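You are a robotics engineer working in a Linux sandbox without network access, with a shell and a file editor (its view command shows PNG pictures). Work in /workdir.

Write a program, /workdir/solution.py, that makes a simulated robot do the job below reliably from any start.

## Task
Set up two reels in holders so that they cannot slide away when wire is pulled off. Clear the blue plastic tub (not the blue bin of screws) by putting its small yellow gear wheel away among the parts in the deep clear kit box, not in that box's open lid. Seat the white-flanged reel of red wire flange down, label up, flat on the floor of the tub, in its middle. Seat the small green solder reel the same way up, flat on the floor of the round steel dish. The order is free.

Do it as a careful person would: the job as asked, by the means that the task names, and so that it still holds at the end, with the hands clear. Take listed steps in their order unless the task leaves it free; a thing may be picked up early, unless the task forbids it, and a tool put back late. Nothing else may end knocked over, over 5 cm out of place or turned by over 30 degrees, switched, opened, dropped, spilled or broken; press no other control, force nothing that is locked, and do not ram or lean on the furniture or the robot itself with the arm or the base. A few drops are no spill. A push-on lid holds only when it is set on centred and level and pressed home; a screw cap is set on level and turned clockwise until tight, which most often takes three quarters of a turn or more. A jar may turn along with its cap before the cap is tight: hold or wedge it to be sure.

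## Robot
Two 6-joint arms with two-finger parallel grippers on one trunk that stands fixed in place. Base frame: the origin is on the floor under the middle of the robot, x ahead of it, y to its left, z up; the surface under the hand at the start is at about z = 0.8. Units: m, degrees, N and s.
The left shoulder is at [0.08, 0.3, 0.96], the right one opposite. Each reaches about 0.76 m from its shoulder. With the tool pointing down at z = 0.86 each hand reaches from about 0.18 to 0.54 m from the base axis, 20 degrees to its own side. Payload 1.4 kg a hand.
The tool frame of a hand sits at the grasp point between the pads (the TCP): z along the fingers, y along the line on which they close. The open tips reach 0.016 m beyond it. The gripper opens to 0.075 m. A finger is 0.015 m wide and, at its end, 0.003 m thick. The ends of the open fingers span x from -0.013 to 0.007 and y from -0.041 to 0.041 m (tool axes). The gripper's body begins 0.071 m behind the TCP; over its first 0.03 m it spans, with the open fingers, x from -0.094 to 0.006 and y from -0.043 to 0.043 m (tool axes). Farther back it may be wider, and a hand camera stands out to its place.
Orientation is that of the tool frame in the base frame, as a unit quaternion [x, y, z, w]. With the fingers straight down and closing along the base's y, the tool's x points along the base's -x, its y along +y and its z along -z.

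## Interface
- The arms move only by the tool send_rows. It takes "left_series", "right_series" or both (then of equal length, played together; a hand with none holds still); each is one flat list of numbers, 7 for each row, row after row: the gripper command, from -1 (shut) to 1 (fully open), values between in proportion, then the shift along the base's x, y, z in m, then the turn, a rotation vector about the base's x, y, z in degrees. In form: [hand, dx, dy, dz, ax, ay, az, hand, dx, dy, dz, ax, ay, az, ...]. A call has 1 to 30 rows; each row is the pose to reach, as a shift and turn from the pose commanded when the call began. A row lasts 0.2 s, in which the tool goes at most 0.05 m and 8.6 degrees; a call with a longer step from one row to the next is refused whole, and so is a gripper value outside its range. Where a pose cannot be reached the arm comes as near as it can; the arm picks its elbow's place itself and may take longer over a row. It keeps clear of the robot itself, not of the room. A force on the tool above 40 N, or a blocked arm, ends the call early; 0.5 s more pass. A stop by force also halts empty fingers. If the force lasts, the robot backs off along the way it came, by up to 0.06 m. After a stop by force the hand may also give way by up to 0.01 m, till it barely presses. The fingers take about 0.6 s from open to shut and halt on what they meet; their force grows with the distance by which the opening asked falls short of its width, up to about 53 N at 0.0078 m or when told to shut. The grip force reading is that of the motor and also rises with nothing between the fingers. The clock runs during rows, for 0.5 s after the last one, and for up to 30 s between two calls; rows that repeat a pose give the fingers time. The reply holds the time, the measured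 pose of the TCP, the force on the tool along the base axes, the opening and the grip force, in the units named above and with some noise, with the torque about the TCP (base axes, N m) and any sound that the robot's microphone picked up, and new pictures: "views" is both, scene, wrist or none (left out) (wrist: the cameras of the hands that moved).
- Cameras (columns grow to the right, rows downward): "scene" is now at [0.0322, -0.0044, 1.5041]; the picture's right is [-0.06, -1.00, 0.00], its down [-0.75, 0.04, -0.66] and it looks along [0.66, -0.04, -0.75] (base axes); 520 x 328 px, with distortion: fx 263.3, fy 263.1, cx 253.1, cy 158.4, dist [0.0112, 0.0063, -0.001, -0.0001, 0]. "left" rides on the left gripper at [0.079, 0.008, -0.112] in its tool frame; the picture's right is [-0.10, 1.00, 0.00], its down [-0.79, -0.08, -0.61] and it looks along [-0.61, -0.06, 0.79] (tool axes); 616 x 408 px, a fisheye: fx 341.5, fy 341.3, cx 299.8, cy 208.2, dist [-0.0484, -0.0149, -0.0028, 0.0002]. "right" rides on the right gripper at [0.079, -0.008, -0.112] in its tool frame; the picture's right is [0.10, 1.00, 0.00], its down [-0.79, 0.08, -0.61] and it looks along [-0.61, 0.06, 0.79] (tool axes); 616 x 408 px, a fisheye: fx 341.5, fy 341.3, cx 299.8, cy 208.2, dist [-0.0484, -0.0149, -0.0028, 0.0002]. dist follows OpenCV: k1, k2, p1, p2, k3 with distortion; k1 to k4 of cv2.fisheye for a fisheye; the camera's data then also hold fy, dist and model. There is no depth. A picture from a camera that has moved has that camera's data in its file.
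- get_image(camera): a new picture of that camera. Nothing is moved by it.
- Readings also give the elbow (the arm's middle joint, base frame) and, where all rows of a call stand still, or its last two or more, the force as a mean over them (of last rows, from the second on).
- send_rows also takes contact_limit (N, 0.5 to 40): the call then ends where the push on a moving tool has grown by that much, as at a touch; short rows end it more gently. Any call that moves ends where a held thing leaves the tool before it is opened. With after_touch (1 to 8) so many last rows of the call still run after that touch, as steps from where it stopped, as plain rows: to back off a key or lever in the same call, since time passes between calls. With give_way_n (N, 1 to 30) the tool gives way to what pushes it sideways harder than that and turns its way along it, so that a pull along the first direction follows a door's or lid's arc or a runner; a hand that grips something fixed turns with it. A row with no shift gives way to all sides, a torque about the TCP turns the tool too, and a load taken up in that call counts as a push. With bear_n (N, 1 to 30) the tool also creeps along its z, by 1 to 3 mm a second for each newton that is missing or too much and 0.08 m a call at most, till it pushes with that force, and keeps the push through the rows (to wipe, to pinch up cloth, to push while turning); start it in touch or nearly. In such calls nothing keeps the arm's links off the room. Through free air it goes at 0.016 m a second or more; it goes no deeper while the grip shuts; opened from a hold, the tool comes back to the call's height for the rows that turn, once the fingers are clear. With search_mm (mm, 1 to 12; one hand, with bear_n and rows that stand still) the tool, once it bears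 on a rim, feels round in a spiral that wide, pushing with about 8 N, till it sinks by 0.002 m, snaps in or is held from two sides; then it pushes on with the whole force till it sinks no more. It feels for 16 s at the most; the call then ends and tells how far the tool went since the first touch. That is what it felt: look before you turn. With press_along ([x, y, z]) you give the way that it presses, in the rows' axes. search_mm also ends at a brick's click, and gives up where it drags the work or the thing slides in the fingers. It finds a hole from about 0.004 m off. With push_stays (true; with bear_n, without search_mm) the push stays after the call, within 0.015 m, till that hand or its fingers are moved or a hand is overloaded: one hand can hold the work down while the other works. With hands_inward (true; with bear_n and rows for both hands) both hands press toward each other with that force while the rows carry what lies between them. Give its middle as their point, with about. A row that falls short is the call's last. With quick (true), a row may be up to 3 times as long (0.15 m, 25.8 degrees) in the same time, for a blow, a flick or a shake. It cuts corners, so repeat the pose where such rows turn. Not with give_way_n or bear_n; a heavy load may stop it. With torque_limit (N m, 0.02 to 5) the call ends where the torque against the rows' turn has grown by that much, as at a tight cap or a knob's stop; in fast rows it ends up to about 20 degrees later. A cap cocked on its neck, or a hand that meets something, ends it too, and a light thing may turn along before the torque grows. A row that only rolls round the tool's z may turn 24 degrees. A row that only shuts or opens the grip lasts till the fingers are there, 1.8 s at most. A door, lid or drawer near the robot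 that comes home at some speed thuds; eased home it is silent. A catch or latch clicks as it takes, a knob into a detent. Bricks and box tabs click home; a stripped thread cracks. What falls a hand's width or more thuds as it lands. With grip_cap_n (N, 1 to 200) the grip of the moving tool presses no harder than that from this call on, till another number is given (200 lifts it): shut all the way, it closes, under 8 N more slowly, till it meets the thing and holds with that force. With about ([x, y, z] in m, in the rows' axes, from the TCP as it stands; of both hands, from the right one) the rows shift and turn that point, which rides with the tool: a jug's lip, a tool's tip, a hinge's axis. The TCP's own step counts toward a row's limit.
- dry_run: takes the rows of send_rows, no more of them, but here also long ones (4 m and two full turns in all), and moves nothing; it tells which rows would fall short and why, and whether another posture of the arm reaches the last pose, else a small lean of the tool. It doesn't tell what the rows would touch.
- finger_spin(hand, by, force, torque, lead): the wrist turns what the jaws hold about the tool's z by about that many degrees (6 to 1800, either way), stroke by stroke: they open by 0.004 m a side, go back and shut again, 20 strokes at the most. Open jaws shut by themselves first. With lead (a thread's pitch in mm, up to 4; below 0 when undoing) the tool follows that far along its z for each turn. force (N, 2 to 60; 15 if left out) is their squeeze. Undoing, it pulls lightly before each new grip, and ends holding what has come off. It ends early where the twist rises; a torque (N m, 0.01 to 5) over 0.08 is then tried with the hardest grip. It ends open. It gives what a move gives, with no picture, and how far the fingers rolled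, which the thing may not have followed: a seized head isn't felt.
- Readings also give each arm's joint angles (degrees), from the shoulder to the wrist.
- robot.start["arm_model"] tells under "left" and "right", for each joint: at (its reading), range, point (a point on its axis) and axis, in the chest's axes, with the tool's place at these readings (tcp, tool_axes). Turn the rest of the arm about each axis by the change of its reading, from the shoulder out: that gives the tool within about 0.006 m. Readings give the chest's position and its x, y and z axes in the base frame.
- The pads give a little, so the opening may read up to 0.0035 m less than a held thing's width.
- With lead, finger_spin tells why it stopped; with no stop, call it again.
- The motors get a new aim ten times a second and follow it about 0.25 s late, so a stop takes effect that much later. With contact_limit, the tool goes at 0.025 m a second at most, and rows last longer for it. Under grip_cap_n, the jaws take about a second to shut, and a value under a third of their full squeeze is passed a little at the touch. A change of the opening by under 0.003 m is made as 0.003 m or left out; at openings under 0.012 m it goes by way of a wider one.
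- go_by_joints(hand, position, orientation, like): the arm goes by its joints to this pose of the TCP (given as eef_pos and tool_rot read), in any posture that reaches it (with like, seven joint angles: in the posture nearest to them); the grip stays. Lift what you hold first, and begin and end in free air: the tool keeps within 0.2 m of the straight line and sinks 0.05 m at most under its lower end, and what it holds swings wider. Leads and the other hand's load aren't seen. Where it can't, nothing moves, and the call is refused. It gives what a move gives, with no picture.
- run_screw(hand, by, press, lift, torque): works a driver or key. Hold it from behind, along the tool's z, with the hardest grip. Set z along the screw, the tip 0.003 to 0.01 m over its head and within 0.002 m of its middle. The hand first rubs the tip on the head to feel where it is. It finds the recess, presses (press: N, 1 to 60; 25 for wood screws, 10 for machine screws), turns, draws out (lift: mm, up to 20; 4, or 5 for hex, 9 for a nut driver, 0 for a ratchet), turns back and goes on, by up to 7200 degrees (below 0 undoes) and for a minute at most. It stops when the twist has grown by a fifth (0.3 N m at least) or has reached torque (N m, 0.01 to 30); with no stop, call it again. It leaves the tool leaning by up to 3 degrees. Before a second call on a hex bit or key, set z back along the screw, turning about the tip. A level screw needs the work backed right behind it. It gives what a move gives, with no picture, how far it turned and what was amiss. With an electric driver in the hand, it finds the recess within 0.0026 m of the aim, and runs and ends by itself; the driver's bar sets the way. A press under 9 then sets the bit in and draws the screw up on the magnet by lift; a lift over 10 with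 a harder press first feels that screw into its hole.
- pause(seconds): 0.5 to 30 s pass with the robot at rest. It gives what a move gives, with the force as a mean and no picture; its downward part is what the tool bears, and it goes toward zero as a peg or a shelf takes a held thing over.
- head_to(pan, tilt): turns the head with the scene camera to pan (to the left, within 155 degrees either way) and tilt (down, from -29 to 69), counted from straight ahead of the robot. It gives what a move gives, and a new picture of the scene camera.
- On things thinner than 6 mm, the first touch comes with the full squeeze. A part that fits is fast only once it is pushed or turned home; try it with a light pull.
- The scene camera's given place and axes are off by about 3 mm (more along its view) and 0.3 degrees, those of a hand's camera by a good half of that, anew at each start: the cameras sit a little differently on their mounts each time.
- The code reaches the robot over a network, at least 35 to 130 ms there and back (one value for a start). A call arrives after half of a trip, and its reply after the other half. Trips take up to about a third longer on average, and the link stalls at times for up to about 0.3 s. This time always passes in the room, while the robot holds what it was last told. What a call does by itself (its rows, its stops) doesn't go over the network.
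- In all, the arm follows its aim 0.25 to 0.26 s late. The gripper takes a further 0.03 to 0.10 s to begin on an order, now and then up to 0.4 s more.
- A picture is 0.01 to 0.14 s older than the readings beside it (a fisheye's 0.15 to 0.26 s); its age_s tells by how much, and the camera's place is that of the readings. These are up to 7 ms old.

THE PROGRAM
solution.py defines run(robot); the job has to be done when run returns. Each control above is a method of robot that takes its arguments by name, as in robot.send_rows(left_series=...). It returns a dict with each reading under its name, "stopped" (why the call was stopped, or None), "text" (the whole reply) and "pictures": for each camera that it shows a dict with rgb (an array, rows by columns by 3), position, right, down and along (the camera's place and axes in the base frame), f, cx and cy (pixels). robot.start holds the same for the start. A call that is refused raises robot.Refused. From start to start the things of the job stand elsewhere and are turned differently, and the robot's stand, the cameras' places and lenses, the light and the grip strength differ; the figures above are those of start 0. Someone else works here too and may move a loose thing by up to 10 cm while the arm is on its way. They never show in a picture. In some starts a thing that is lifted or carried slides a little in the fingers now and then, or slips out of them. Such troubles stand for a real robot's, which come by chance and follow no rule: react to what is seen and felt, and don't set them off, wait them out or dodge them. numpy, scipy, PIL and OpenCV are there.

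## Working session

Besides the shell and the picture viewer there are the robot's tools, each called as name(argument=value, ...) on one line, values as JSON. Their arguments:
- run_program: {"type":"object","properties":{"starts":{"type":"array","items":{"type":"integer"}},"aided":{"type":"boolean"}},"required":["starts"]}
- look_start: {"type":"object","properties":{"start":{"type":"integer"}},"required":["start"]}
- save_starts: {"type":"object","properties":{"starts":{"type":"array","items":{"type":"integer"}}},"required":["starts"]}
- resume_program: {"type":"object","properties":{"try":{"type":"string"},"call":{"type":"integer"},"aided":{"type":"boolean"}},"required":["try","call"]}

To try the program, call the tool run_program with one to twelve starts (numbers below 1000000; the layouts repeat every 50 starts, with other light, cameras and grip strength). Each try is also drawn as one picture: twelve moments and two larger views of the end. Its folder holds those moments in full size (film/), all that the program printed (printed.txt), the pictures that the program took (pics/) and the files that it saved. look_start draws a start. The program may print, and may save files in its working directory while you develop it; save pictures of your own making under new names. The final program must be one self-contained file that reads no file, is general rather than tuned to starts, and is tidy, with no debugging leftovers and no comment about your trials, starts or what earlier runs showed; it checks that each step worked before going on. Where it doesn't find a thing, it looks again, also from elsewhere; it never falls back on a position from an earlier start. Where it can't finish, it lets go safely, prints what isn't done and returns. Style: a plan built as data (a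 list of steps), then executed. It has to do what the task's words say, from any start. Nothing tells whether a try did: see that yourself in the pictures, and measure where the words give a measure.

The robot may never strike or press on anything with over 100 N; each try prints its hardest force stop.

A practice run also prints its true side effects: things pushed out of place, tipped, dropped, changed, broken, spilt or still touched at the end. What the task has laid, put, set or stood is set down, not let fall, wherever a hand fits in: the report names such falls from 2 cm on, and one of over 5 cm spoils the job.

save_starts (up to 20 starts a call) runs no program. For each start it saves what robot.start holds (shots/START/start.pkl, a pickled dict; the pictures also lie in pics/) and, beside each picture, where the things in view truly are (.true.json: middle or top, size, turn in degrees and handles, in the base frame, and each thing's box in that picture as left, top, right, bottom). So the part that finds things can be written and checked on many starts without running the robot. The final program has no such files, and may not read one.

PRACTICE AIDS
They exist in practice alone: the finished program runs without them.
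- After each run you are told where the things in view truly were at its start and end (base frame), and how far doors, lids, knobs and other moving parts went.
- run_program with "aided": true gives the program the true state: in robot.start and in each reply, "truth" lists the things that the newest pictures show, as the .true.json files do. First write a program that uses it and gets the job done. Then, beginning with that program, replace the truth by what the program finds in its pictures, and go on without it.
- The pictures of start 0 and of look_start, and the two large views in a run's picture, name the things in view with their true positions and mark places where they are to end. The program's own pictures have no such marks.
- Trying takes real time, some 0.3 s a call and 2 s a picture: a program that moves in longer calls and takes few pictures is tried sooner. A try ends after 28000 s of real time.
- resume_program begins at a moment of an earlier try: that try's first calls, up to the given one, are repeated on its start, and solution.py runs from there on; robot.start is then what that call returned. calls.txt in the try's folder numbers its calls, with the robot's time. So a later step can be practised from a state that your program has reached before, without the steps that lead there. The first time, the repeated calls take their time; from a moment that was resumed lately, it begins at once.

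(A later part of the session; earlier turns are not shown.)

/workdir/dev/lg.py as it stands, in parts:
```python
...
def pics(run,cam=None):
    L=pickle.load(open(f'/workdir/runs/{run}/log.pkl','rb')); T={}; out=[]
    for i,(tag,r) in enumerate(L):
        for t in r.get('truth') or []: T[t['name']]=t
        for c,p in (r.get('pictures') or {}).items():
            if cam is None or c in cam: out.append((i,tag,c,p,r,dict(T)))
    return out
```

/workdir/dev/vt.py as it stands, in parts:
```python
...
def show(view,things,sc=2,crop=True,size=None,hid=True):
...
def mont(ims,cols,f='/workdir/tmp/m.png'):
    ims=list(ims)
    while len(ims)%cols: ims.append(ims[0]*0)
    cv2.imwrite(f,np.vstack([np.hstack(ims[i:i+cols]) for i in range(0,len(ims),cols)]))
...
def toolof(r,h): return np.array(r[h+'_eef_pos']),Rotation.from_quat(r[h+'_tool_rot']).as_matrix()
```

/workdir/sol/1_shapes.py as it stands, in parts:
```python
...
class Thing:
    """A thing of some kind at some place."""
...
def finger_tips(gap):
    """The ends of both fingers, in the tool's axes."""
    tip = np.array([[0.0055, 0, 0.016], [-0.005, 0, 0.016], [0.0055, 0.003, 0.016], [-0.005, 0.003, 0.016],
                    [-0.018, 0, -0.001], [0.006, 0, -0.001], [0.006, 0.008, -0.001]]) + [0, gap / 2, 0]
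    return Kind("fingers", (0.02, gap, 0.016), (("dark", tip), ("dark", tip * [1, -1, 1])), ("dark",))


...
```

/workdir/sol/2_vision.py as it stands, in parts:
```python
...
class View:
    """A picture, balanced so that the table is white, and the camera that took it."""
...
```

```bash
cd /workdir && cat sol/2_vision.py
```

```text
# -------------------------------------------------------------------- vision

# How much of a colour a pixel has (for edges), and whether it is of that colour (for areas).
TONES = {
    "red": lambda r, g, b: r - (g + b) / 2,
    "pink": lambda r, g, b: r - (g + b) / 2,
    "green": lambda r, g, b: 2.5 * (g - (r + b) / 2),
    "blue": lambda r, g, b: b - r,
    "sky": lambda r, g, b: (g + b) / 2 - r,
    "navy": lambda r, g, b: b - (r + g) / 2,
    "yellow": lambda r, g, b: (r + g) / 2 - b,
    "dark": lambda r, g, b: -(r + g + b) / 6,
    "hole": lambda r, g, b: -(r + g + b) / 6,
}
COLOURS = {
    "red": lambda r, g, b, v: ramp((r - np.maximum(g, b) - abs(g - b)) / v, 0.15, 0.45),
    "green": lambda r, g, b, v: ramp((g - np.maximum(r, b)) / v, 0.03, 0.12),
    "blue": lambda r, g, b, v: ramp(np.minimum(b - r, 3 * (g - r)) / v, 0.1, 0.25) * ramp((b - g) / v, 0.55, 0.4),
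    "sky": lambda r, g, b, v: ramp(np.minimum(g - r, 2 * (b - g)), 0.1, 0.2),
    "navy": lambda r, g, b, v: ramp((b - np.maximum(r, g)) / v, 0.15, 0.4),
    "yellow": lambda r, g, b, v: ramp((np.minimum(r, g) - b - abs(r - g)) / v, 0.08, 0.25),
    "dark": lambda r, g, b, v: ramp(v, 0.6, 0.4),
}


class View:
    """A picture, balanced so that the table is white, and the camera that took it."""

    def __init__(self, picture, shift=(0, 0, 0)):
        u, _, vt = np.linalg.svd(np.array([picture["right"], picture["down"], picture["along"]], float).T)
        self.axes = u @ vt
        self.eye = np.asarray(picture["position"], float) + self.axes @ shift
        self.focal = picture["f"]
        self.lens = np.array([[picture["f"], 0, picture["cx"]],
                              [0, picture.get("fy", picture["f"]), picture["cy"]], [0, 0, 1.0]])
        self.dist = np.asarray(picture.get("dist", np.zeros(5)), float)
        self.fisheye = picture.get("model") == "fisheye"
        rgb = cv2.GaussianBlur(picture["rgb"].astype(np.float32), (0, 0), 0.9 if self.fisheye else 0.5)
        some = rgb[::4, ::4].reshape(-1, 3)
        light = some.mean(axis=1)
        low, high = np.percentile(light, [60, 92])
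        self.rgb = rgb / np.median(some[(light >= low) & (light <= high)], axis=0)
        self.grey = self.rgb.mean(axis=2)
        self.open = np.zeros(self.grey.shape, np.float32)
        self.open[2:-2, 2:-2] = 1
        if self.fisheye:
            rows, columns = np.indices(self.grey.shape)
            self.open[np.hypot(columns - picture["cx"], rows - picture["cy"]) > 0.92 * self.focal] = 0
        self.layers = {}

    def project(self, points):
        x, y, z = ((np.reshape(points, (-1, 3)) - self.eye) @ self.axes).T
        k = self.dist
        if self.fisheye:
            r = np.hypot(x, y) + 1e-12
            angle = np.minimum(np.arctan2(r, z), 1.45)
            scale = angle * np.polyval([k[3], k[2], k[1], k[0], 1], angle ** 2) / r
            x, y = x * scale, y * scale
        else:
            x, y = x / np.maximum(z, 0.01), y / np.maximum(z, 0.01)
            r2 = np.minimum(x * x + y * y, 3.0)
            scale = np.polyval([k[4], k[1], k[0], 1], r2)
            x, y = (x * scale + 2 * k[2] * x * y + k[3] * (r2 + 2 * x * x),
                    y * scale + 2 * k[3] * x * y + k[2] * (r2 + 2 * y * y))
        return np.c_[x, y] * np.diag(self.lens)[:2] + self.lens[:2, 2]

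    def rays(self, pixels):
        undistort = cv2.fisheye.undistortPoints if self.fisheye else cv2.undistortPoints
        flat = undistort(np.reshape(pixels, (-1, 1, 2)).astype(float), self.lens, self.dist)[:, 0]
        return unit(np.c_[flat, np.ones(len(flat))]) @ self.axes.T

    def on_level(self, ray, z):
        """Where a ray meets the level z."""
        return self.eye + ray * (z - self.eye[2]) / min(ray[2], -0.05)

    def tone(self, colour):
        if colour not in TONES:
            return np.zeros_like(self.grey)
        if ("tone", colour) not in self.layers:
            self.layers["tone", colour] = TONES[colour](*cv2.split(self.rgb))
        return self.layers["tone", colour]

    def share(self, colour):
        if colour not in self.layers:
            self.layers[colour] = COLOURS[colour](*cv2.split(self.rgb), self.grey + 0.08).astype(np.float32)
        return self.layers[colour]

    def hide(self, parts, margin=4):
        """Leave out of all fits what these convex parts cover."""
        for points in parts:
            points = np.vstack([points, (points + np.roll(points, 1, axis=0)) / 2])
            outline = cv2.convexHull(np.clip(self.project(points), -2000, 2000).astype(np.int32))
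            cv2.fillConvexPoly(self.open, outline, 0)
            cv2.polylines(self.open, [outline], True, 0, 2 * margin)


def sample(layer, pixels):
    """Values of a picture layer at an array of pixel places."""
    pixels = np.asarray(pixels, np.float32)
    grid = pixels if pixels.ndim == 3 else pixels[None]
    return cv2.remap(layer, grid, None, cv2.INTER_LINEAR).reshape(pixels.shape[:-1])


class Outline:
    """How a thing would look from a camera: the outlines of its parts, the farthest first."""

    def __init__(self, view, thing):
        self.view = view
        self.axes = swing(UP, unit(thing.middle - view.eye))
        self.parts = []
        placed = [(colour, thing.world(points)) for colour, points in thing.kind.parts]
        for colour, points in sorted(placed, key=lambda p: -np.linalg.norm(p[1].mean(axis=0) - view.eye)):
            flat = self.flatten(points)
            order = cv2.convexHull((flat * 1000).astype(np.float32), returnPoints=False)[:, 0]
            self.parts.append((colour, points[order], flat[order]))

    def flatten(self, points):
        seen = (points - self.view.eye) @ self.axes
        return seen[:, :2] / np.maximum(seen[:, 2:], 0.005)

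    def raise_(self, flat):
        return self.view.eye + np.c_[flat, np.ones(len(flat))] @ self.axes.T

    def owner(self, flat):
        """Number of the part that shows at each place, or -1."""
        owner = np.full(len(flat), -1)
        for number, (_, _, corners) in enumerate(self.parts):
            side = np.roll(corners, -1, axis=0) - corners
            outward = np.c_[side[:, 1], -side[:, 0]]
            owner[(flat @ outward.T <= (corners * outward).sum(axis=1)).all(axis=1)] = number
        return owner

    def colour_of(self, owner):
        return np.array([part[0] for part in self.parts] + ["table"])[owner]

    def patch(self, colour, count=18):
        """Rays on and around the parts of a colour: points, pixels, the colour due at each."""
        corners = np.vstack([part[2] for part in self.parts if part[0] == colour][-1 if colour == "hole" else 0:])
        low, high = corners.min(axis=0), corners.max(axis=0)
        margin = 0.15 * (high - low) + 1.5 / self.view.focal
        flat = np.stack(np.meshgrid(*np.linspace(low - margin, high + margin, count).T), axis=-1).reshape(-1, 2)
        points = self.raise_(flat)
        return points, self.view.project(points), self.colour_of(self.owner(flat))

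    def borders(self):
        """Points on the borders that show, their outward normals in the picture, the colours on both sides."""
        pixel = 1 / self.view.focal
        for number, (colour, points, flat) in enumerate(self.parts):
            side = np.roll(flat, -1, axis=0) - flat
            run = np.r_[0, np.cumsum(np.linalg.norm(side, axis=1) + 1e-9)]
            count = int(np.clip(run[-1] / pixel / 2, 12, 110))
            along = (np.arange(count) + 0.5) * run[-1] / count
            k = np.searchsorted(run, along) - 1
            share = ((along - run[k]) / (run[k + 1] - run[k]))[:, None]
            places = points[k] + share * (np.roll(points, -1, axis=0)[k] - points[k])
            here, outward = self.flatten(places), unit(np.c_[side[k, 1], -side[k, 0]])
            beyond = self.owner(here + outward * pixel)
            shows = (self.owner(here - outward * pixel * 0.3) == number) & (beyond < number)
            ahead = self.view.project(self.raise_(here + unit(side[k]) * pixel)) - self.view.project(places)
            normals = unit(np.c_[ahead[:, 1], -ahead[:, 0]])
            others = self.colour_of(beyond)
            for other in sorted(set(others[shows])):
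                chosen = shows & (others == other)
                yield places[chosen], normals[chosen], colour, other


def likeness(view, thing):
    """How well the picture shows the thing's colours where they are due, from 0 to 1."""
    outline, scores = Outline(view, thing), []
    for colour in thing.kind.marks:
        _, pixels, due = outline.patch(colour)
        free = sample(view.open, pixels) > 0.99
        on, off = free & (due == colour), free & (due != colour) & (due != "inside")
        if on.sum() < max(3, 0.25 * (due == colour).sum()) or not off.any():
            if not scores:
                return 0.0
        elif colour == "hole":
            grey = sample(view.grey, pixels)
            scores.append(ramp(grey[on].mean() / (grey[off].mean() + 0.01), 1.0, 0.55))
        else:
            has = sample(view.share(colour), pixels)
            scores.append(max(0.0, has[on].mean() - has[off].mean()))
    return float((np.mean(scores) + 2 * min(scores)) / 3)


def ringness(view, thing):
    """How well a ring of edges in the picture runs along the thing's rim, from 0 to 1."""
    radii = thing.kind.size[0] / 2 * np.linspace(0.94, 1.02, 5)
    pixels = np.array([view.project(thing.world(cylinder(r, thing.kind.size[2]))) for r in radii])
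    along = unit(np.roll(pixels, 1, axis=1) - np.roll(pixels, -1, axis=1))
    across = np.stack([along[..., 1], -along[..., 0]], axis=-1)
    crossing, running = (abs(sample(view.grey, pixels + way) - sample(view.grey, pixels - way))
                         for way in (across, along))
    clear = ramp((crossing - running).mean(axis=0), 0.01, 0.05) * (1 - sample(view.share("navy"), pixels[2]))
    free = sample(view.open, pixels).min(axis=0) > 0.99
    return float(clear[free].sum() / max(free.sum(), 16))


def find_edges(view, thing, reach):
    """Match border points of a thing to edges within reach (pixels): points, normals, edges, weights."""
    steps = np.arange(-reach - 1, reach + 1.01, 0.5)
    found = []
    for points, normals, inner, outer in Outline(view, thing).borders():
        coloured = inner in TONES or outer in TONES
        if (inner == outer and coloured) or (not coloured and thing.kind.marks and reach > 2):
            continue
        pixels = view.project(points)
        lines = pixels[:, None] + steps[:, None] * normals[:, None]
        if inner == "hole":
            outer = "table"
        values = sample(view.tone(inner), lines) - sample(view.tone(outer), lines) if coloured \
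            else sample(view.grey, lines)
        fall = (values[:, :-2] - values[:, 2:]) * (sample(view.open, lines)[:, 1:-1] > 0.99)
        fall = fall if coloured else abs(fall) / 2
        best = (fall * (1 - 0.4 * (steps[1:-1] / reach) ** 2))[:, 1:-1].argmax(axis=1) + 1
        before, peak, after = (fall[np.arange(len(best)), best + k] for k in (-1, 0, 1))
        offset = np.clip(0.5 * (before - after) / np.minimum(before - 2 * peak + after, -1e-6), -1, 1)
        weight = ramp(peak, 0.008, 0.04) * (peak >= np.maximum(before, after) - 0.002) * (before != 0) * (after != 0)
        keep = sample(view.open, pixels) > 0.99
        edges = pixels + (steps[best + 1] + 0.5 * offset)[:, None] * normals
        found.append((points[keep], normals[keep], edges[keep], weight[keep]))
    return [np.concatenate(column) for column in zip(*found)] if found else [np.zeros(0)] * 4


def fit(view, start, reaches, lean=0.0, rise=0.0, slide=0.05, spin=20.0):
    """Move a thing till its borders lie on the picture's edges.

    lean and spin (degrees), rise and slide (m) tell how far it may be from where it starts.
    """
    doubt = np.maximum([slide, slide, rise, lean, lean, spin if start.kind.period else 0], 1e-6)
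    pivot, change, thing = start.top, np.zeros(6), start

    def moved(by):
        rotation = turn(by[3:] * doubt[3:])
        return replace(start, foot=pivot + rotation @ (start.foot - pivot) + by[:3] * doubt[:3],
                       axes=rotation @ start.axes)

    for reach in reaches:
        points, normals, edges, weights = find_edges(view, thing, reach)
        if weights.sum() < 5:
            break
        local = thing.local(points)

        def misses(by):
            return ((view.project(moved(by).world(local)) - edges) * normals).sum(axis=1)

        slopes = np.array([(misses(change + 0.001 * e) - misses(change)) / 0.001 for e in np.eye(6)]).T
        for spread in (reach / 2, reach / 3, reach / 4):
            miss = misses(change)
            trust = weights / (1 + (miss / max(spread, 0.5)) ** 2) / max(1.5, reach) ** 2
            change = change - np.linalg.solve(slopes.T @ (slopes * trust[:, None]) + np.eye(6),
                                              slopes.T @ (trust * miss) + change)
        thing = moved(change)
    return replace(thing, score=(likeness if thing.kind.marks else ringness)(view, thing))


def blobs(view, colour, least):
    """Mean rays and solid angles of the patches of a colour."""
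    mask = ((view.share(colour) > 0.5) & (view.open > 0)).astype(np.uint8)
    mask = cv2.morphologyEx(mask, cv2.MORPH_CLOSE, np.ones((3, 3), np.uint8))
    _, _, stats, centres = cv2.connectedComponentsWithStats(mask)
    return [(view.rays(centre)[0], area) for centre, area in zip(centres[1:], stats[1:, cv2.CC_STAT_AREA])
            if area >= least]


def on_bench(place):
    return 0.15 < place[0] < 0.95 and abs(place[1]) < 0.7


def put_on_blob(view, thing, ray, area):
    """Shift a thing sideways till its first mark lies on a blob; None if the sizes don't agree."""
    colour = thing.kind.marks[0]
    z = np.mean([thing.world(points)[:, 2].mean() for name, points in thing.kind.parts if name == colour])
    goal = view.on_level(ray, z)
    if not on_bench(goal):
        return None
    thing = replace(thing, foot=thing.foot + at_height(goal - thing.middle, 0))
    for _ in range(2):
        points, pixels, due = Outline(view, thing).patch(colour)
        on = (due == colour) | (due == "inside")
        if not on.any():
            return None
        thing = replace(thing, foot=thing.foot + goal - view.on_level(unit(points[on].mean(axis=0) - view.eye), z))
    due_area = on.mean() * cv2.contourArea(cv2.convexHull(pixels.astype(np.float32)))
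    return thing if 0.25 < area / (due_area + 1) < 2.5 else None


def ring_guesses(view, kind, z, around, span, count):
    """Places where the picture, seen from above, shows a grey ring of a thing's size."""
    step = 0.002
    offsets = np.arange(-span - kind.size[0] / 2, span + kind.size[0] / 2, step)
    x, y = np.meshgrid(around[0] + offsets, around[1] + offsets)
    pixels = view.project(np.stack([x, y, np.full(x.shape, z + kind.size[2])], axis=-1)).reshape(*x.shape, 2)
    grey = cv2.GaussianBlur(sample(view.grey, pixels), (0, 0), 0.8)
    usable = sample(view.open * (1 - view.share("navy")), pixels)
    slope = cv2.Sobel(grey, -1, 1, 0) + 1j * cv2.Sobel(grey, -1, 0, 1)
    ways = cv2.erode(usable, np.ones((5, 5))) * slope ** 2 / (abs(slope) ** 2 + 0.15 ** 2)
    near = np.arange(-40, 41) * step
    place = near[None] + 1j * near[:, None] + 1e-9
    ring = np.exp(-0.5 * ((abs(place) - kind.size[0] / 2 + 0.002) / 0.002) ** 2)
    ring = ring / ring.sum() * (place / abs(place)) ** 2
    votes = sum(cv2.filter2D(part(ways).astype(np.float32), -1, part(ring), borderType=cv2.BORDER_CONSTANT)
                for part in (np.real, np.imag))
    guesses = []
    for _ in range(count):
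        row, column = np.unravel_index(votes.argmax(), votes.shape)
        guesses.append(Thing(kind, np.array([x[row, column], y[row, column], z]), score=float(votes.max())))
        cv2.circle(votes, (int(column), int(row)), 25, -1, -1)
    return guesses


def guesses_of(view, kind, z=TABLE):
    """Rough places for an upright thing with its foot at the level z."""
    if not kind.marks:
        return ring_guesses(view, kind, z, (0.5, 0.1), 0.4, 3)
    guesses = []
    for ray, area in blobs(view, kind.marks[0], 60 if view.fisheye else 8):
        turned = [put_on_blob(view, Thing(kind, UP * z, turn(UP * yaw)), ray, area)
                  for yaw in np.arange(0, kind.period or 1, 15)]
        turned = [replace(thing, score=likeness(view, thing)) for thing in turned if thing]
        guesses += sorted(turned, key=lambda thing: -thing.score)[:1]
    return sorted(guesses, key=lambda thing: -thing.score)[:4]


def find(view, kind, levels=(TABLE,)):
    """The best match for an upright thing in a picture of the head camera, or None."""
    found = [fit(view, guess, (4, 3, 2)) for z in levels for guess in guesses_of(view, kind, z)]
    best = max(found, key=lambda thing: thing.score, default=None)
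    return best if best and best.score >= kind.sure else None
```

```bash
cd /workdir && cat dev/geo.py dev/explib.py dev/vt.py dev/lg.py dev/mp.py dev/t_scene.py; cat solution.py | tail -60; ls runs shots | head -80
```

```text
import numpy as np, cv2, pickle, json
from scipy.spatial.transform import Rotation as Rot
from scipy.optimize import least_squares
def camR(p): 
    R=np.array([p['right'],p['down'],p['along']],float).T
    u,_,vt=np.linalg.svd(R); return u@vt
def proj_c(p,C):
    C=np.atleast_2d(C); d=p['dist']
    if p['model']=='fisheye':
        r=np.hypot(C[:,0],C[:,1])+1e-12; th=np.arctan2(r,C[:,2]); t2=th*th
        k=th*(1+t2*(d[0]+t2*(d[1]+t2*(d[2]+t2*d[3]))))/r
        x,y=C[:,0]*k,C[:,1]*k
    else:
        a,b=C[:,0]/C[:,2],C[:,1]/C[:,2]; r2=a*a+b*b; k=1+r2*(d[0]+r2*(d[1]+r2*d[4]))
        x=a*k+2*d[2]*a*b+d[3]*(r2+2*a*a); y=b*k+d[2]*(r2+2*b*b)+2*d[3]*a*b
    return np.c_[p['cx']+p['f']*x,p['cy']+p['fy']*y]
def proj(p,P): return proj_c(p,(np.atleast_2d(P)-p['position'])@camR(p))
def circle(c,r,n=60):
    a=np.linspace(0,2*np.pi,n,endpoint=False); return np.array(c)+r*np.c_[np.cos(a),np.sin(a),0*a]
def rect(c,sx,sy,yaw,n=10):
    k=np.array([[1,1],[-1,1],[-1,-1],[1,-1],[1,1]])*[sx/2,sy/2]
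    P=np.vstack([np.linspace(k[i],k[i+1],n,endpoint=False) for i in range(4)])
    return np.array(c)+Rot.from_euler('z',yaw,degrees=True).apply(np.c_[P,0*P[:,0]])
def draw(im,uv,col,sc=1,closed=True):
    cv2.polylines(im,[np.int32(((uv+0.5)*sc-0.5)*16)],closed,col,1,cv2.LINE_AA,4)
def outlines(T):
    o=[]
    for t in T:
        n=t['name']
        if n in('wire reel','solder reel','gear wheel','steel parts dish'):
            o.append(circle(t['centre'][:2]+[t['foot_top_z'][1]],t['size'][0]/2))
        if n in('plastic cell tub','deep kit box'):
            o.append(rect(t['centre'][:2]+[t['foot_top_z'][1]],t['size'][0],t['size'][1],t['yaw']))
    return o
def fk(m,q):
    R=np.eye(3); t=np.zeros(3); J=[]
    for i in range(7):
        ax=np.array(m['axis'][i]); pt=np.array(m['point'][i]); J.append(R@pt+t+[0,0,.96])
        if not ax.any(): continue
        Q=Rot.from_rotvec(ax/np.linalg.norm(ax)*np.radians(q[i]-m['at'][i])).as_matrix()
        t=t+R@(pt-Q@pt); R=R@Q
    return R@np.array(m['tcp'])+t+[0,0,.96], R@np.array(m['tool_axes']).T, J
def ik(m,p,Rt,q0=None):
    idx=[0,1,3,4,5,6]; rg=np.array(m['range'])[idx]
    def f(x):
        q=np.zeros(7); q[idx]=x; a,B,_=fk(m,q)
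        return np.r_[(a-p)*1000,Rot.from_matrix(B@Rt.T).as_rotvec(degrees=True)*3]
    r=least_squares(f,np.array(m['at'] if q0 is None else q0)[idx],bounds=(rg[:,0],rg[:,1]))
    return r.x,np.linalg.norm(r.fun)
def tool(yaw,tilt):
    return (Rot.from_euler('z',yaw,degrees=True)*Rot.from_euler('y',180-tilt,degrees=True)).as_matrix()
import numpy as np, cv2, pickle, json
from scipy.spatial.transform import Rotation as Rot
np.set_printoptions(precision=4,suppress=True,linewidth=200)
def tool(yaw,tilt,roll=0):
    return Rot.from_euler('z',yaw,degrees=True)*Rot.from_euler('y',180-tilt,degrees=True)*Rot.from_euler('z',roll,degrees=True)
class X:
    def __init__(s,robot):
        s.r=robot; s.last=robot.start; s.log=[('start',robot.start)]; s.g={'left':1,'right':1}; s.T={}
        s.note(robot.start,'start',False)
    def note(s,rep,tag,add=True):
        if add: s.log.append((tag,rep))
        if 'left_eef_pos' in rep: s.last=rep
        t=rep.get('truth')
        if t:
            if isinstance(t,dict): t=t.get('things',t)
            for x in t:
                if isinstance(x,dict): s.T[x['name']]=x
        return rep
    def pose(s,h): return np.array(s.last[h+'_eef_pos']),Rot.from_quat(s.last[h+'_tool_rot'])
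    def move(s,h,p,R=None,g=None,step=0.03,views='none',hold=1,tag='',**k):
        p0,R0=s.pose(h); R=R0 if R is None else R
        if g is not None: s.g[h]=g
        d=np.array(p)-p0; w=(R*R0.inv()).as_rotvec(degrees=True)
        n=int(min(30-hold,max(1,np.ceil(np.linalg.norm(d)/step),np.ceil(np.linalg.norm(w)/7))))
        rows=[[s.g[h],*(d*min(1,i/n)),*(w*min(1,i/n))] for i in range(1,n+1+hold)]
        a={h+'_series':[float(v) for r in rows for v in r]}
        if views!='none': a['views']=views
        rep=s.note(s.r.send_rows(**a,**k),tag)
        p1,R1=s.pose(h)
        print(f"{len(s.log)-1} {tag} t={rep['t']:.1f} d={d*1000} err={(p1-p)*1000} rot={(R1*R.inv()).as_rotvec(degrees=True).round(1)} F={rep[h+'_wrist_force']} gap={rep[h+'_finger_gap']} gf={rep[h+'_grip_force']} stop={rep['stopped']}")
        return rep
    def save(s): pickle.dump(s.log,open('log.pkl','wb'))
import sys,time,pickle,json,glob
sys.path.insert(0,'/workdir/dev')
exec(''.join(open(f).read() for f in sorted(glob.glob('/workdir/sol/[0-9]_*.py'))))
from lg import pics
np.set_printoptions(precision=1,suppress=True,linewidth=200)
NAMES={'wire reel':WIRE,'solder reel':SOLDER,'gear wheel':GEAR,'plastic cell tub':TUB,'steel parts dish':DISH,'deep kit box':BOX,'bench power supply':SUPPLY}
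def true_thing(t):
    k=NAMES[t['name']]; yaw=t['yaw']+(180 if k is BOX else 90 if k is SUPPLY else 0)
    return Thing(k,np.array(t['centre'][:2]+[t['foot_top_z'][0]]),turn(UP*yaw))
def show(view,things,sc=2,crop=True,size=None,hid=True):
    im=np.clip(view.rgb[:,:,::-1]*200,0,255).astype(np.uint8)
    if hid: im[view.open==0]=im[view.open==0]//2+np.uint8([60,0,60])
    im=cv2.resize(im,None,fx=sc,fy=sc,interpolation=cv2.INTER_CUBIC); A=[]
    for th in things:
        if th is None: continue
        for pts,n,a,b in Outline(view,th).borders():
            uv=(view.project(pts)+.5)*sc-.5; A.append(uv)
            for u in uv: cv2.circle(im,(int(u[0]*4),int(u[1]*4)),3,(0,255,255) if a!='yellow' else (255,0,0),-1,cv2.LINE_AA,2)
    if size:
        A=np.vstack(A) if A else np.array([[im.shape[1]/2,im.shape[0]/2]]); c=(A.min(0)+A.max(0))/2
        im=cv2.getRectSubPix(im,size,(float(int(c[0]))+.5*(1-size[0]%2),float(int(c[1]))+.5*(1-size[1]%2)))
    return im
def mont(ims,cols,f='/workdir/tmp/m.png'):
    ims=list(ims)
    while len(ims)%cols: ims.append(ims[0]*0)
    cv2.imwrite(f,np.vstack([np.hstack(ims[i:i+cols]) for i in range(0,len(ims),cols)]))
def label(im,s): cv2.putText(im,s,(3,14),0,.45,(0,0,255),1,cv2.LINE_AA); return im
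def toolof(r,h): return np.array(r[h+'_eef_pos']),Rotation.from_quat(r[h+'_tool_rot']).as_matrix()
import pickle,glob
def pics(run,cam=None):
    L=pickle.load(open(f'/workdir/runs/{run}/log.pkl','rb')); T={}; out=[]
    for i,(tag,r) in enumerate(L):
        for t in r.get('truth') or []: T[t['name']]=t
        for c,p in (r.get('pictures') or {}).items():
            if cam is None or c in cam: out.append((i,tag,c,p,r,dict(T)))
    return out
import sys,cv2,numpy as np
# mp.py dir cols scale names...
d=sys.argv[1]; cols=int(sys.argv[2]); sc=float(sys.argv[3]); ims=[]
for n in sys.argv[4:]:
    im=cv2.imread(f'{d}/{n}.png'); im=cv2.resize(im,(int(616*sc),int(408*sc)),interpolation=cv2.INTER_CUBIC if sc>1 else cv2.INTER_AREA)
    cv2.putText(im,n,(5,18),0,0.5,(0,0,255),1); ims.append(im)
while len(ims)%cols: ims.append(ims[0]*0)
cv2.imwrite('/workdir/tmp/m.png',np.vstack([np.hstack(ims[i:i+cols]) for i in range(0,len(ims),cols)]))
exec(open('/workdir/dev/vt.py').read())
S=[]
for s in range(40):
    d=pickle.load(open(f'/workdir/shots/{s}/start.pkl','rb'))
    T={t['name']:t for c in('scene','left','right') for t in json.load(open(f'/workdir/shots/{s}/pics/000_{c}.true.json'))['things']}
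    S.append((s,View(d['pictures']['scene']),T))
for run in('004_start1','004_start2','004_start4','004_start9'):
    q=pics(run,('scene',))[1]; S.append((run[4:],View(q[3]),q[5]))
for n,k in NAMES.items():
    if len(sys.argv)>1 and sys.argv[1] not in n: continue
    E=[];bad=[];sec=[];t0=time.time()
    for s,v,T in S:
        if n not in T: continue
        th=true_thing(T[n]); F=sorted([fit(v,g,(4,3,2)) for g in guesses_of(v,k,th.foot[2])],key=lambda t:-t.score)
        good=[f for f in F if apart(f.foot,th.foot)<.02]; oth=[f for f in F if apart(f.foot,th.foot)>=.02]
        if oth: sec.append((round(oth[0].score,2),s,np.round(oth[0].foot[:2],2).tolist()))
        if good:
            f=good[0]; dy=(turn_between(th.axes,f.axes)[2]+k.period/2)%k.period-k.period/2 if k.period else 0
            E.append([*(f.foot-th.foot)[:2]*1000,dy,f.score*100])
            if f.score<k.sure or (oth and oth[0].score>f.score): bad.append((s,round(f.score,2)))
        else: bad.append((s,None))
    E=np.array(E); print(n,len(E),'mean',E.mean(0),'sd',E.std(0),'max',abs(E).max(0),'score pct',np.percentile(E[:,3],[0,10,50]),'t',round((time.time()-t0)/len(S),2)); print('   bad',bad,'\n   false',sorted(sec,key=lambda x:-x[0])[:3])
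        s.r=robot; s.last=robot.start; s.log=[('start',robot.start)]; s.g={'left':1,'right':1}; s.T={}
        s.note(robot.start,'start',False)
    def note(s,rep,tag,add=True):
        if add: s.log.append((tag,rep))
        if 'left_eef_pos' in rep: s.last=rep
        t=rep.get('truth')
        if t:
            if isinstance(t,dict): t=t.get('things',t)
            for x in t:
                if isinstance(x,dict): s.T[x['name']]=x
        return rep
    def pose(s,h): return np.array(s.last[h+'_eef_pos']),Rot.from_quat(s.last[h+'_tool_rot'])
    def move(s,h,p,R=None,g=None,step=0.03,views='none',hold=1,tag='',**k):
        p0,R0=s.pose(h); R=R0 if R is None else R
        if g is not None: s.g[h]=g
        d=np.array(p)-p0; w=(R*R0.inv()).as_rotvec(degrees=True)
        n=int(min(30-hold,max(1,np.ceil(np.linalg.norm(d)/step),np.ceil(np.linalg.norm(w)/7))))
        rows=[[s.g[h],*(d*min(1,i/n)),*(w*min(1,i/n))] for i in range(1,n+1+hold)]
        a={h+'_series':[float(v) for r in rows for v in r]}
        if views!='none': a['views']=views
        rep=s.note(s.r.send_rows(**a,**k),tag)
        p1,R1=s.pose(h)
        if rep["stopped"] or np.linalg.norm(p1-p)>.015: print(f"{len(s.log)-1} {tag} t={rep['t']:.1f} d={d*1000} err={(p1-p)*1000} rot={(R1*R.inv()).as_rotvec(degrees=True).round(1)} F={rep[h+'_wrist_force']} gap={rep[h+'_finger_gap']} gf={rep[h+'_grip_force']} stop={rep['stopped']}")
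        return rep
    def save(s): pickle.dump(s.log,open('log.pkl','wb'))
def az(h,P): return np.degrees(np.arctan2(P[1]-(.3 if h=='left' else -.3),P[0]-.06))
def run(robot):
    x=X(robot)
    import builtins
    try:
        T=x.T
        x.move('right',(.30,-.40,1.02),tool(-15,10),views='wrist'); x.move('left',(.30,.40,1.02),tool(15,10),views='wrist')
        x.note(robot.head_to(pan=0,tilt=54),'head')
        c=lambda n: np.array(T[n]['centre'])
        def hover(h,n,zs,tilt):
            for z in zs:
                P=c(n); P[2]=z
                x.move(h,P,tool(az(h,P),tilt),tag=n)
                x.move(h,P,tool(az(h,P),tilt),tag=n,views='wrist')
            P[2]=.94; x.move(h,P)
        hover('right','wire reel',(.94,.90,.872),22)
        hover('right','plastic cell tub',(.94,.89,.86),22)
        B=c('deep kit box')+[-.055,-.007,0]; B[2]=.94
        r=np.hypot(B[0]-.06,B[1]+.3); t=40+max(0,r-.63)*260
        for z in (.94,.90):
            B[2]=z
            x.move('right',B,tool(az('right',B),t),tag='box'); x.move('right',B,tool(az('right',B),t),tag='box',views='wrist')
        B[2]=.96; x.move('right',B)
        x.move('right',(.30,-.40,1.02),tool(-15,10))
        x.move('left',(.4,.3,.96),tool(0,25))
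        hover('left','solder reel',(.92,.88,.855),25)
        hover('left','steel parts dish',(.94,.89,.86),25)
        x.move('left',(.30,.40,1.02),tool(15,10),views='scene')
        if abs(robot.start['head pan, tilt'][0]+18.1)<.1:
            x.move('right',(.4,-.2,1.12),tool(20,30))
            x.move('right',(.42,-.02,1.15),tool(50,70),views='scene',tag='self')
            x.move('right',(.42,-.02,1.15),tool(50,70,-90),views='scene',tag='self')
            x.move('right',(.42,-.02,1.15),tool(50,70,0),tag='self')
            x.move('right',(.42,-.02,1.15),tool(50,70,90),views='scene',tag='self')
    finally: x.save()
runs:
003_start0
004_start1
004_start2
004_start4
004_start9

shots:
0
1
10
11
12
13
14
15
16
17
18
19
2
20
21
22
23
24
25
26
27
28
29
3
30
31
32
33
34
35
36
37
38
39
4
5
6
7
8
9
```

View /workdir/start0/pics/000_scene.png

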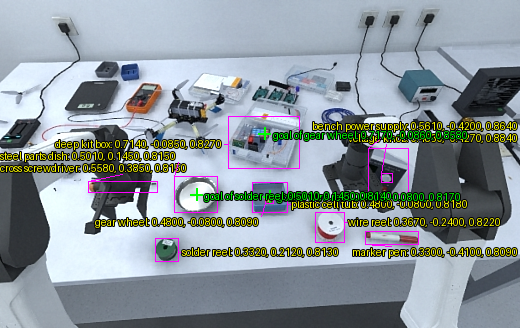

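```bash
cd /workdir && python3 - <<'E'
import pickle,json,numpy as np
d=pickle.load(open('shots/0/start.pkl','rb'))
print(d.keys())
print(d['arm_model']['right'])
print(json.load(open('shots/0/pics/000_scene.true.json'))['things'])
E
ls runs/004_start1 runs/004_start1/pics
```

```text
dict_keys(['stopped', 'text', 't', 'left_eef_pos', 'left_tool_rot', 'left_wrist_force', 'left_moment', 'left_finger_gap', 'left_grip_force', 'left_joint angles', 'left_elbow', 'right_eef_pos', 'right_tool_rot', 'right_wrist_force', 'right_moment', 'right_finger_gap', 'right_grip_force', 'right_joint angles', 'right_elbow', 'chest position', 'chest axes', 'head pan, tilt', 'pictures', 'arm_model'])
{'at': [0.27, 26.81, 0.0, 93.28, 59.69, 90.31, -0.27], 'range': [[-148.0, 173.0], [-88.0, 118.0], [0.0, 0.0], [2.0, 175.0], [-88.0, 88.0], [2.0, 178.0], [-118.0, 118.0]], 'point': [[0.06, -0.3, -0.0409], [0.08, -0.2999, 0.0], [0.08, -0.2999, 0.0], [0.1991, -0.2993, 0.2356], [0.4411, -0.2982, 0.1647], [0.4809, -0.298, 0.0908], [0.4416, -0.2984, 0.0554]], 'axis': [[0.0, 0.0, 1.0], [-0.0047, 1.0, 0.0], [0.0, 0.0, 0.0], [-0.0047, 1.0, 0.0], [-0.0047, 1.0, 0.0], [-1.0, -0.0047, -0.0038], [0.0038, -0.0054, -1.0]], 'slides': [False, False, False, False, False, False, False], 'tcp': [0.3981, -0.2995, -0.0758], 'tool_axes': [[-1.0, -0.0095, -0.0037], [-0.0094, 0.9999, -0.0054], [0.0038, -0.0054, -1.0]]}
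[{'name': 'gear wheel', 'centre': [0.48, -0.08, 0.809], 'size': [0.026, 0.026, 0.01], 'yaw': -180.0, 'tilt': 0, 'foot_top_z': [0.804, 0.814], 'box': [265, 194, 273, 203]}, {'name': 'deep kit box', 'centre': [0.714, -0.085, 0.827], 'size': [0.177, 0.218, 0.055], 'yaw': 157.0, 'tilt': 0, 'foot_top_z': [0.8, 0.855], 'box': [228, 116, 299, 168]}, {'name': 'wire reel', 'centre': [0.367, -0.24, 0.822], 'size': [0.07, 0.07, 0.045], 'yaw': -77.0, 'tilt': 0, 'foot_top_z': [0.8, 0.845], 'box': [315, 212, 344, 242]}, {'name': 'plastic cell tub', 'centre': [0.48, -0.08, 0.818], 'size': [0.084, 0.1, 0.036], 'yaw': -180.0, 'tilt': 0, 'foot_top_z': [0.8, 0.836], 'box': [252, 182, 287, 212]}, {'name': 'solder reel', 'centre': [0.332, 0.212, 0.813], 'size': [0.052, 0.052, 0.027], 'yaw': 72.0, 'tilt': 0, 'foot_top_z': [0.8, 0.827], 'box': [155, 238, 178, 261]}, {'name': 'dish', 'top': [0.501, 0.145, 0.814], 'size': [0.082, 0.082], 'yaw': -82.0}, {'name': 'marker pen', 'centre': [0.33, -0.41, 0.809], 'size': [0.135, 0.02, 0.018], 'yaw': -100.0, 'tilt': 0, 'foot_top_z': [0.8, 0.818], 'box': [365, 231, 418, 244]}, {'name': 'voltage knob', 'centre': [0.483, -0.427, 0.884], 'handles': [[0.481, -0.426, 0.884]], 'moves': 'turns', 'axis': [0.87, -0.5, 0.0], 'pivot': [0.493, -0.433, 0.884], 'now': 0.0, 'shut_open': [0.0, 270.0], 'box': [381, 173, 392, 182]}, {'name': 'output button', 'centre': [0.521, -0.379, 0.829], 'handles': [[0.519, -0.377, 0.829]], 'moves': 'slides', 'axis': [0.87, -0.5, 0.0], 'now': -0.0, 'shut_open': [0.0, 0.003]}, {'name': 'supply power button', 'centre': [0.54, -0.346, 0.829], 'handles': [[0.538, -0.345, 0.829]], 'moves': 'slides', 'axis': [0.87, -0.5, 0.0], 'now': -0.0, 'shut_open': [0.0, 0.003]}, {'name': 'cross screwdriver', 'centre': [0.558, 0.385, 0.815], 'size': [0.204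, 0.034, 0.031], 'yaw': -87.0, 'tilt': 0, 'foot_top_z': [0.8, 0.831], 'handles': [[0.555, 0.441, 0.815]], 'box': [88, 181, 157, 192]}, {'name': 'steel parts dish', 'centre': [0.501, 0.145, 0.815], 'size': [0.13, 0.127, 0.03], 'yaw': -82.0, 'tilt': 0, 'foot_top_z': [0.8, 0.83], 'box': [174, 176, 217, 212]}, {'name': 'bench power supply', 'centre': [0.561, -0.42, 0.864], 'size': [0.171, 0.131, 0.129], 'yaw': -120.0, 'tilt': 0, 'foot_top_z': [0.8, 0.929], 'box': [368, 148, 408, 194]}, {'name': 'hex key', 'centre': [0.607, 0.455, 0.802], 'size': [0.095, 0.036, 0.005], 'yaw': -100.0, 'tilt': 0, 'foot_top_z': [0.8, 0.805], 'handles': [[0.594, 0.467, 0.802]]}, {'name': 'masking tape', 'centre': [0.4, -0.57, 0.812], 'size': [0.112, 0.112, 0.025], 'yaw': -180.0, 'tilt': 0, 'foot_top_z': [0.8, 0.825]}, {'name': 'deep kit box catch', 'centre': [0.601, -0.084, 0.854], 'handles': [[0.592, -0.081, 0.853]], 'moves': 'turns', 'axis': [-0.39, -0.92, 0.0], 'pivot': [0.617, -0.091, 0.853], 'now': 90.0, 'shut_open': [0.0, 90.0]}]
runs/004_start1:
calls.txt
film
film.png
log.pkl
pics
printed.txt
solution.py

runs/004_start1/pics:
000_left.json
000_left.png
000_right.json
000_right.png
000_scene.json
000_scene.png
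001_right.json
001_right.png
002_left.json
002_left.png
003_scene.json
003_scene.png
005_right.json
005_right.png
007_right.json
007_right.png
010_right.json
010_right.png
014_right.json
014_right.png
016_right.json
016_right.png
018_right.json
018_right.png
022_right.json
022_right.png
025_right.json
025_right.png
031_left.json
031_left.png
034_left.json
034_left.png
036_left.json
036_left.png
040_left.json
040_left.png
042_left.json
042_left.png
044_left.json
044_left.png
047_scene.json
047_scene.png
049_scene.json
049_scene.png
050_scene.json
050_scene.png
052_scene.json
052_scene.png
```

```bash
cd /workdir && python3 dev/mp.py runs/004_start1/pics 2 1.2 022_right 025_right 016_right 007_right
```

```text
(no output)
```

View /workdir/tmp/m.png

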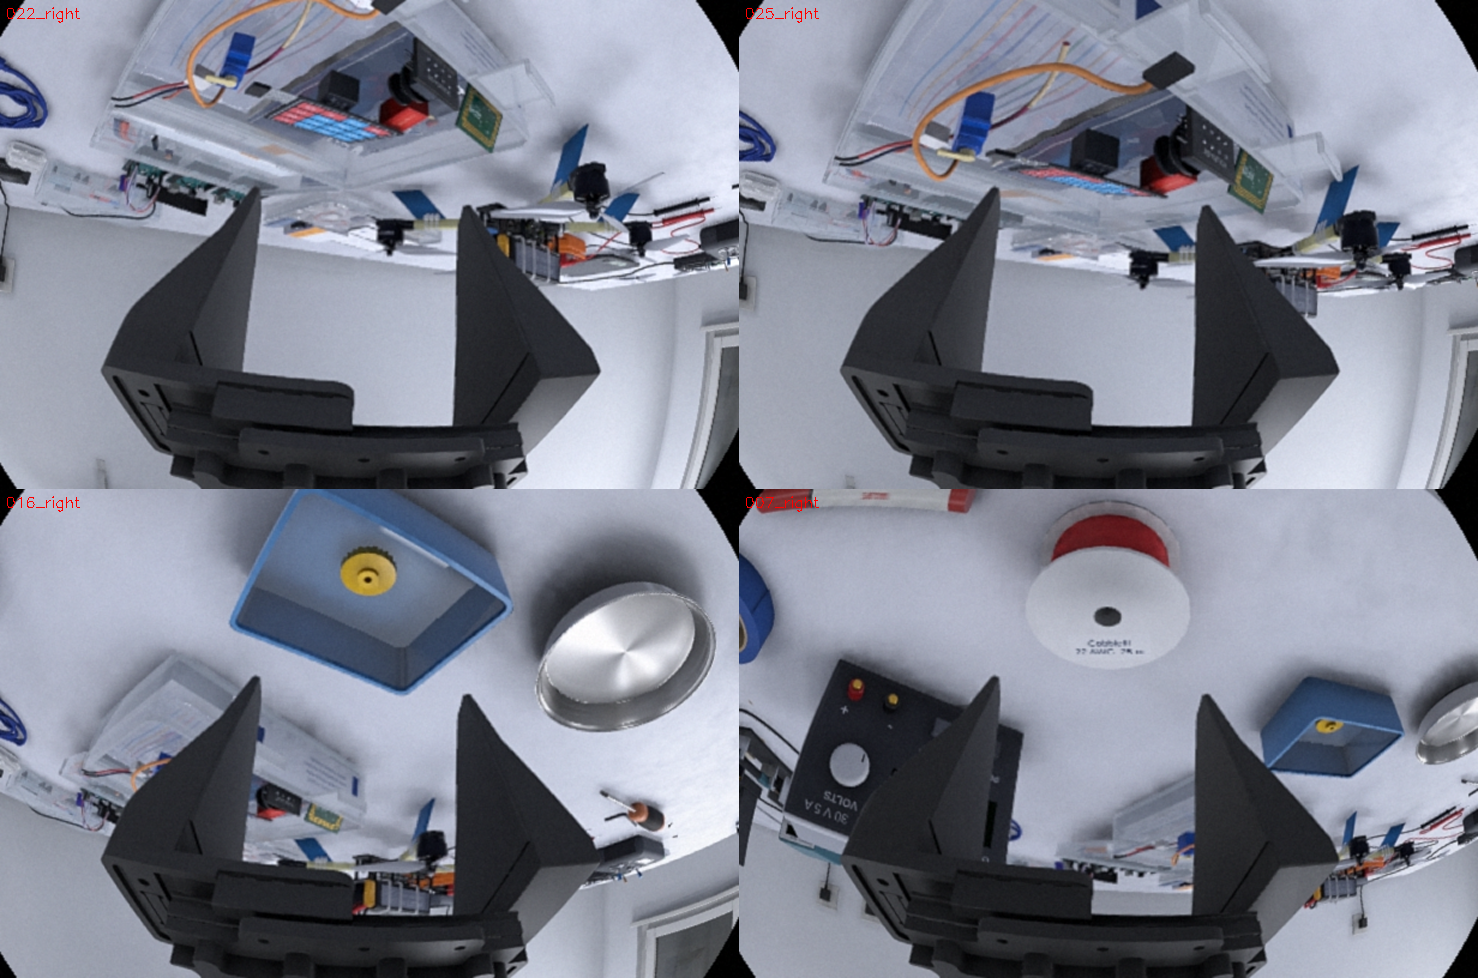

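```bash
cd /workdir && cat > dev/t_mount.py <<'E'
exec(open('/workdir/dev/vt.py').read())
def cal(p,r,h):
    P,R=toolof(r,h); v=View(p); th=Thing(finger_tips(r[h+'_finger_gap']),P,R)
    f=fit(v,th,(8,5,3,2,2),rise=.002,slide=.003)
    return (f.foot-P)@R*1000,f,v
A={'left':[],'right':[]};ims=[]
for s in range(40):
    d=pickle.load(open(f'/workdir/shots/{s}/start.pkl','rb'))
    for h in A:
        e,f,v=cal(d['pictures'][h],d,h); A[h].append([*e,f.score])
        if s<3: ims.append(show(v,[f],3,size=(700,200)))
for h in A: a=np.array(A[h]); print(h,a.mean(0).round(2),a.std(0).round(2),a[:,3].min())
np.set_printoptions(precision=2)
for run in('004_start1','004_start2','004_start4','004_start9'):
  for h in A:
    E=np.array([[*cal(p,r,c)[0],cal(p,r,c)[1].score] for i,tag,c,p,r,T in pics(run,(h,)) if h+'_eef_pos' in r])
    print(run,h,'first',E[1],'med',np.median(E,0),'sd',E.std(0))
mont(ims,2)
E
python3 dev/t_mount.py
```

```text
left [ 0.  -0.2 -1.5  0.6] [1.2 1.2 1.2 0.1] 0.4428485929965973
right [-0.6 -0.4 -1.   0.6] [1.6 1.1 1.3 0.1] 0.5235239863395691
004_start1 left first [ 1.3  -0.02 -2.67  0.7 ] med [ 1.36 -0.28 -2.63  0.7 ] sd [0.15 0.17 0.21 0.05]
004_start1 right first [ 0.21  1.07 -0.79  0.5 ] med [-0.63  0.92 -0.84  0.64] sd [0.4  0.17 0.42 0.06]
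004_start2 left first [-2.45  1.14  0.53  0.62] med [-2.75  1.17  0.62  0.68] sd [0.14 0.14 0.17 0.05]
004_start2 right first [-1.01  1.14  0.27  0.66] med [-1.04  1.43  0.41  0.62] sd [0.2  0.23 0.2  0.04]
004_start4 left first [-0.55  1.2  -0.75  0.68] med [-0.85  0.93 -0.63  0.67] sd [0.19 0.15 0.22 0.03]
004_start4 right first [ 0.65  0.09 -2.99  0.43] med [ 0.51  0.29 -2.66  0.61] sd [0.79 0.51 1.26 0.16]
004_start9 left first [-0.21  0.65 -0.43  0.78] med [-0.15  0.71 -0.12  0.75] sd [0.24 0.16 0.17 0.08]
004_start9 right first [ 1.59 -2.37 -2.48  0.51] med [ 1.58 -2.36 -2.23  0.68] sd [0.24 0.27 0.81 0.07]
```

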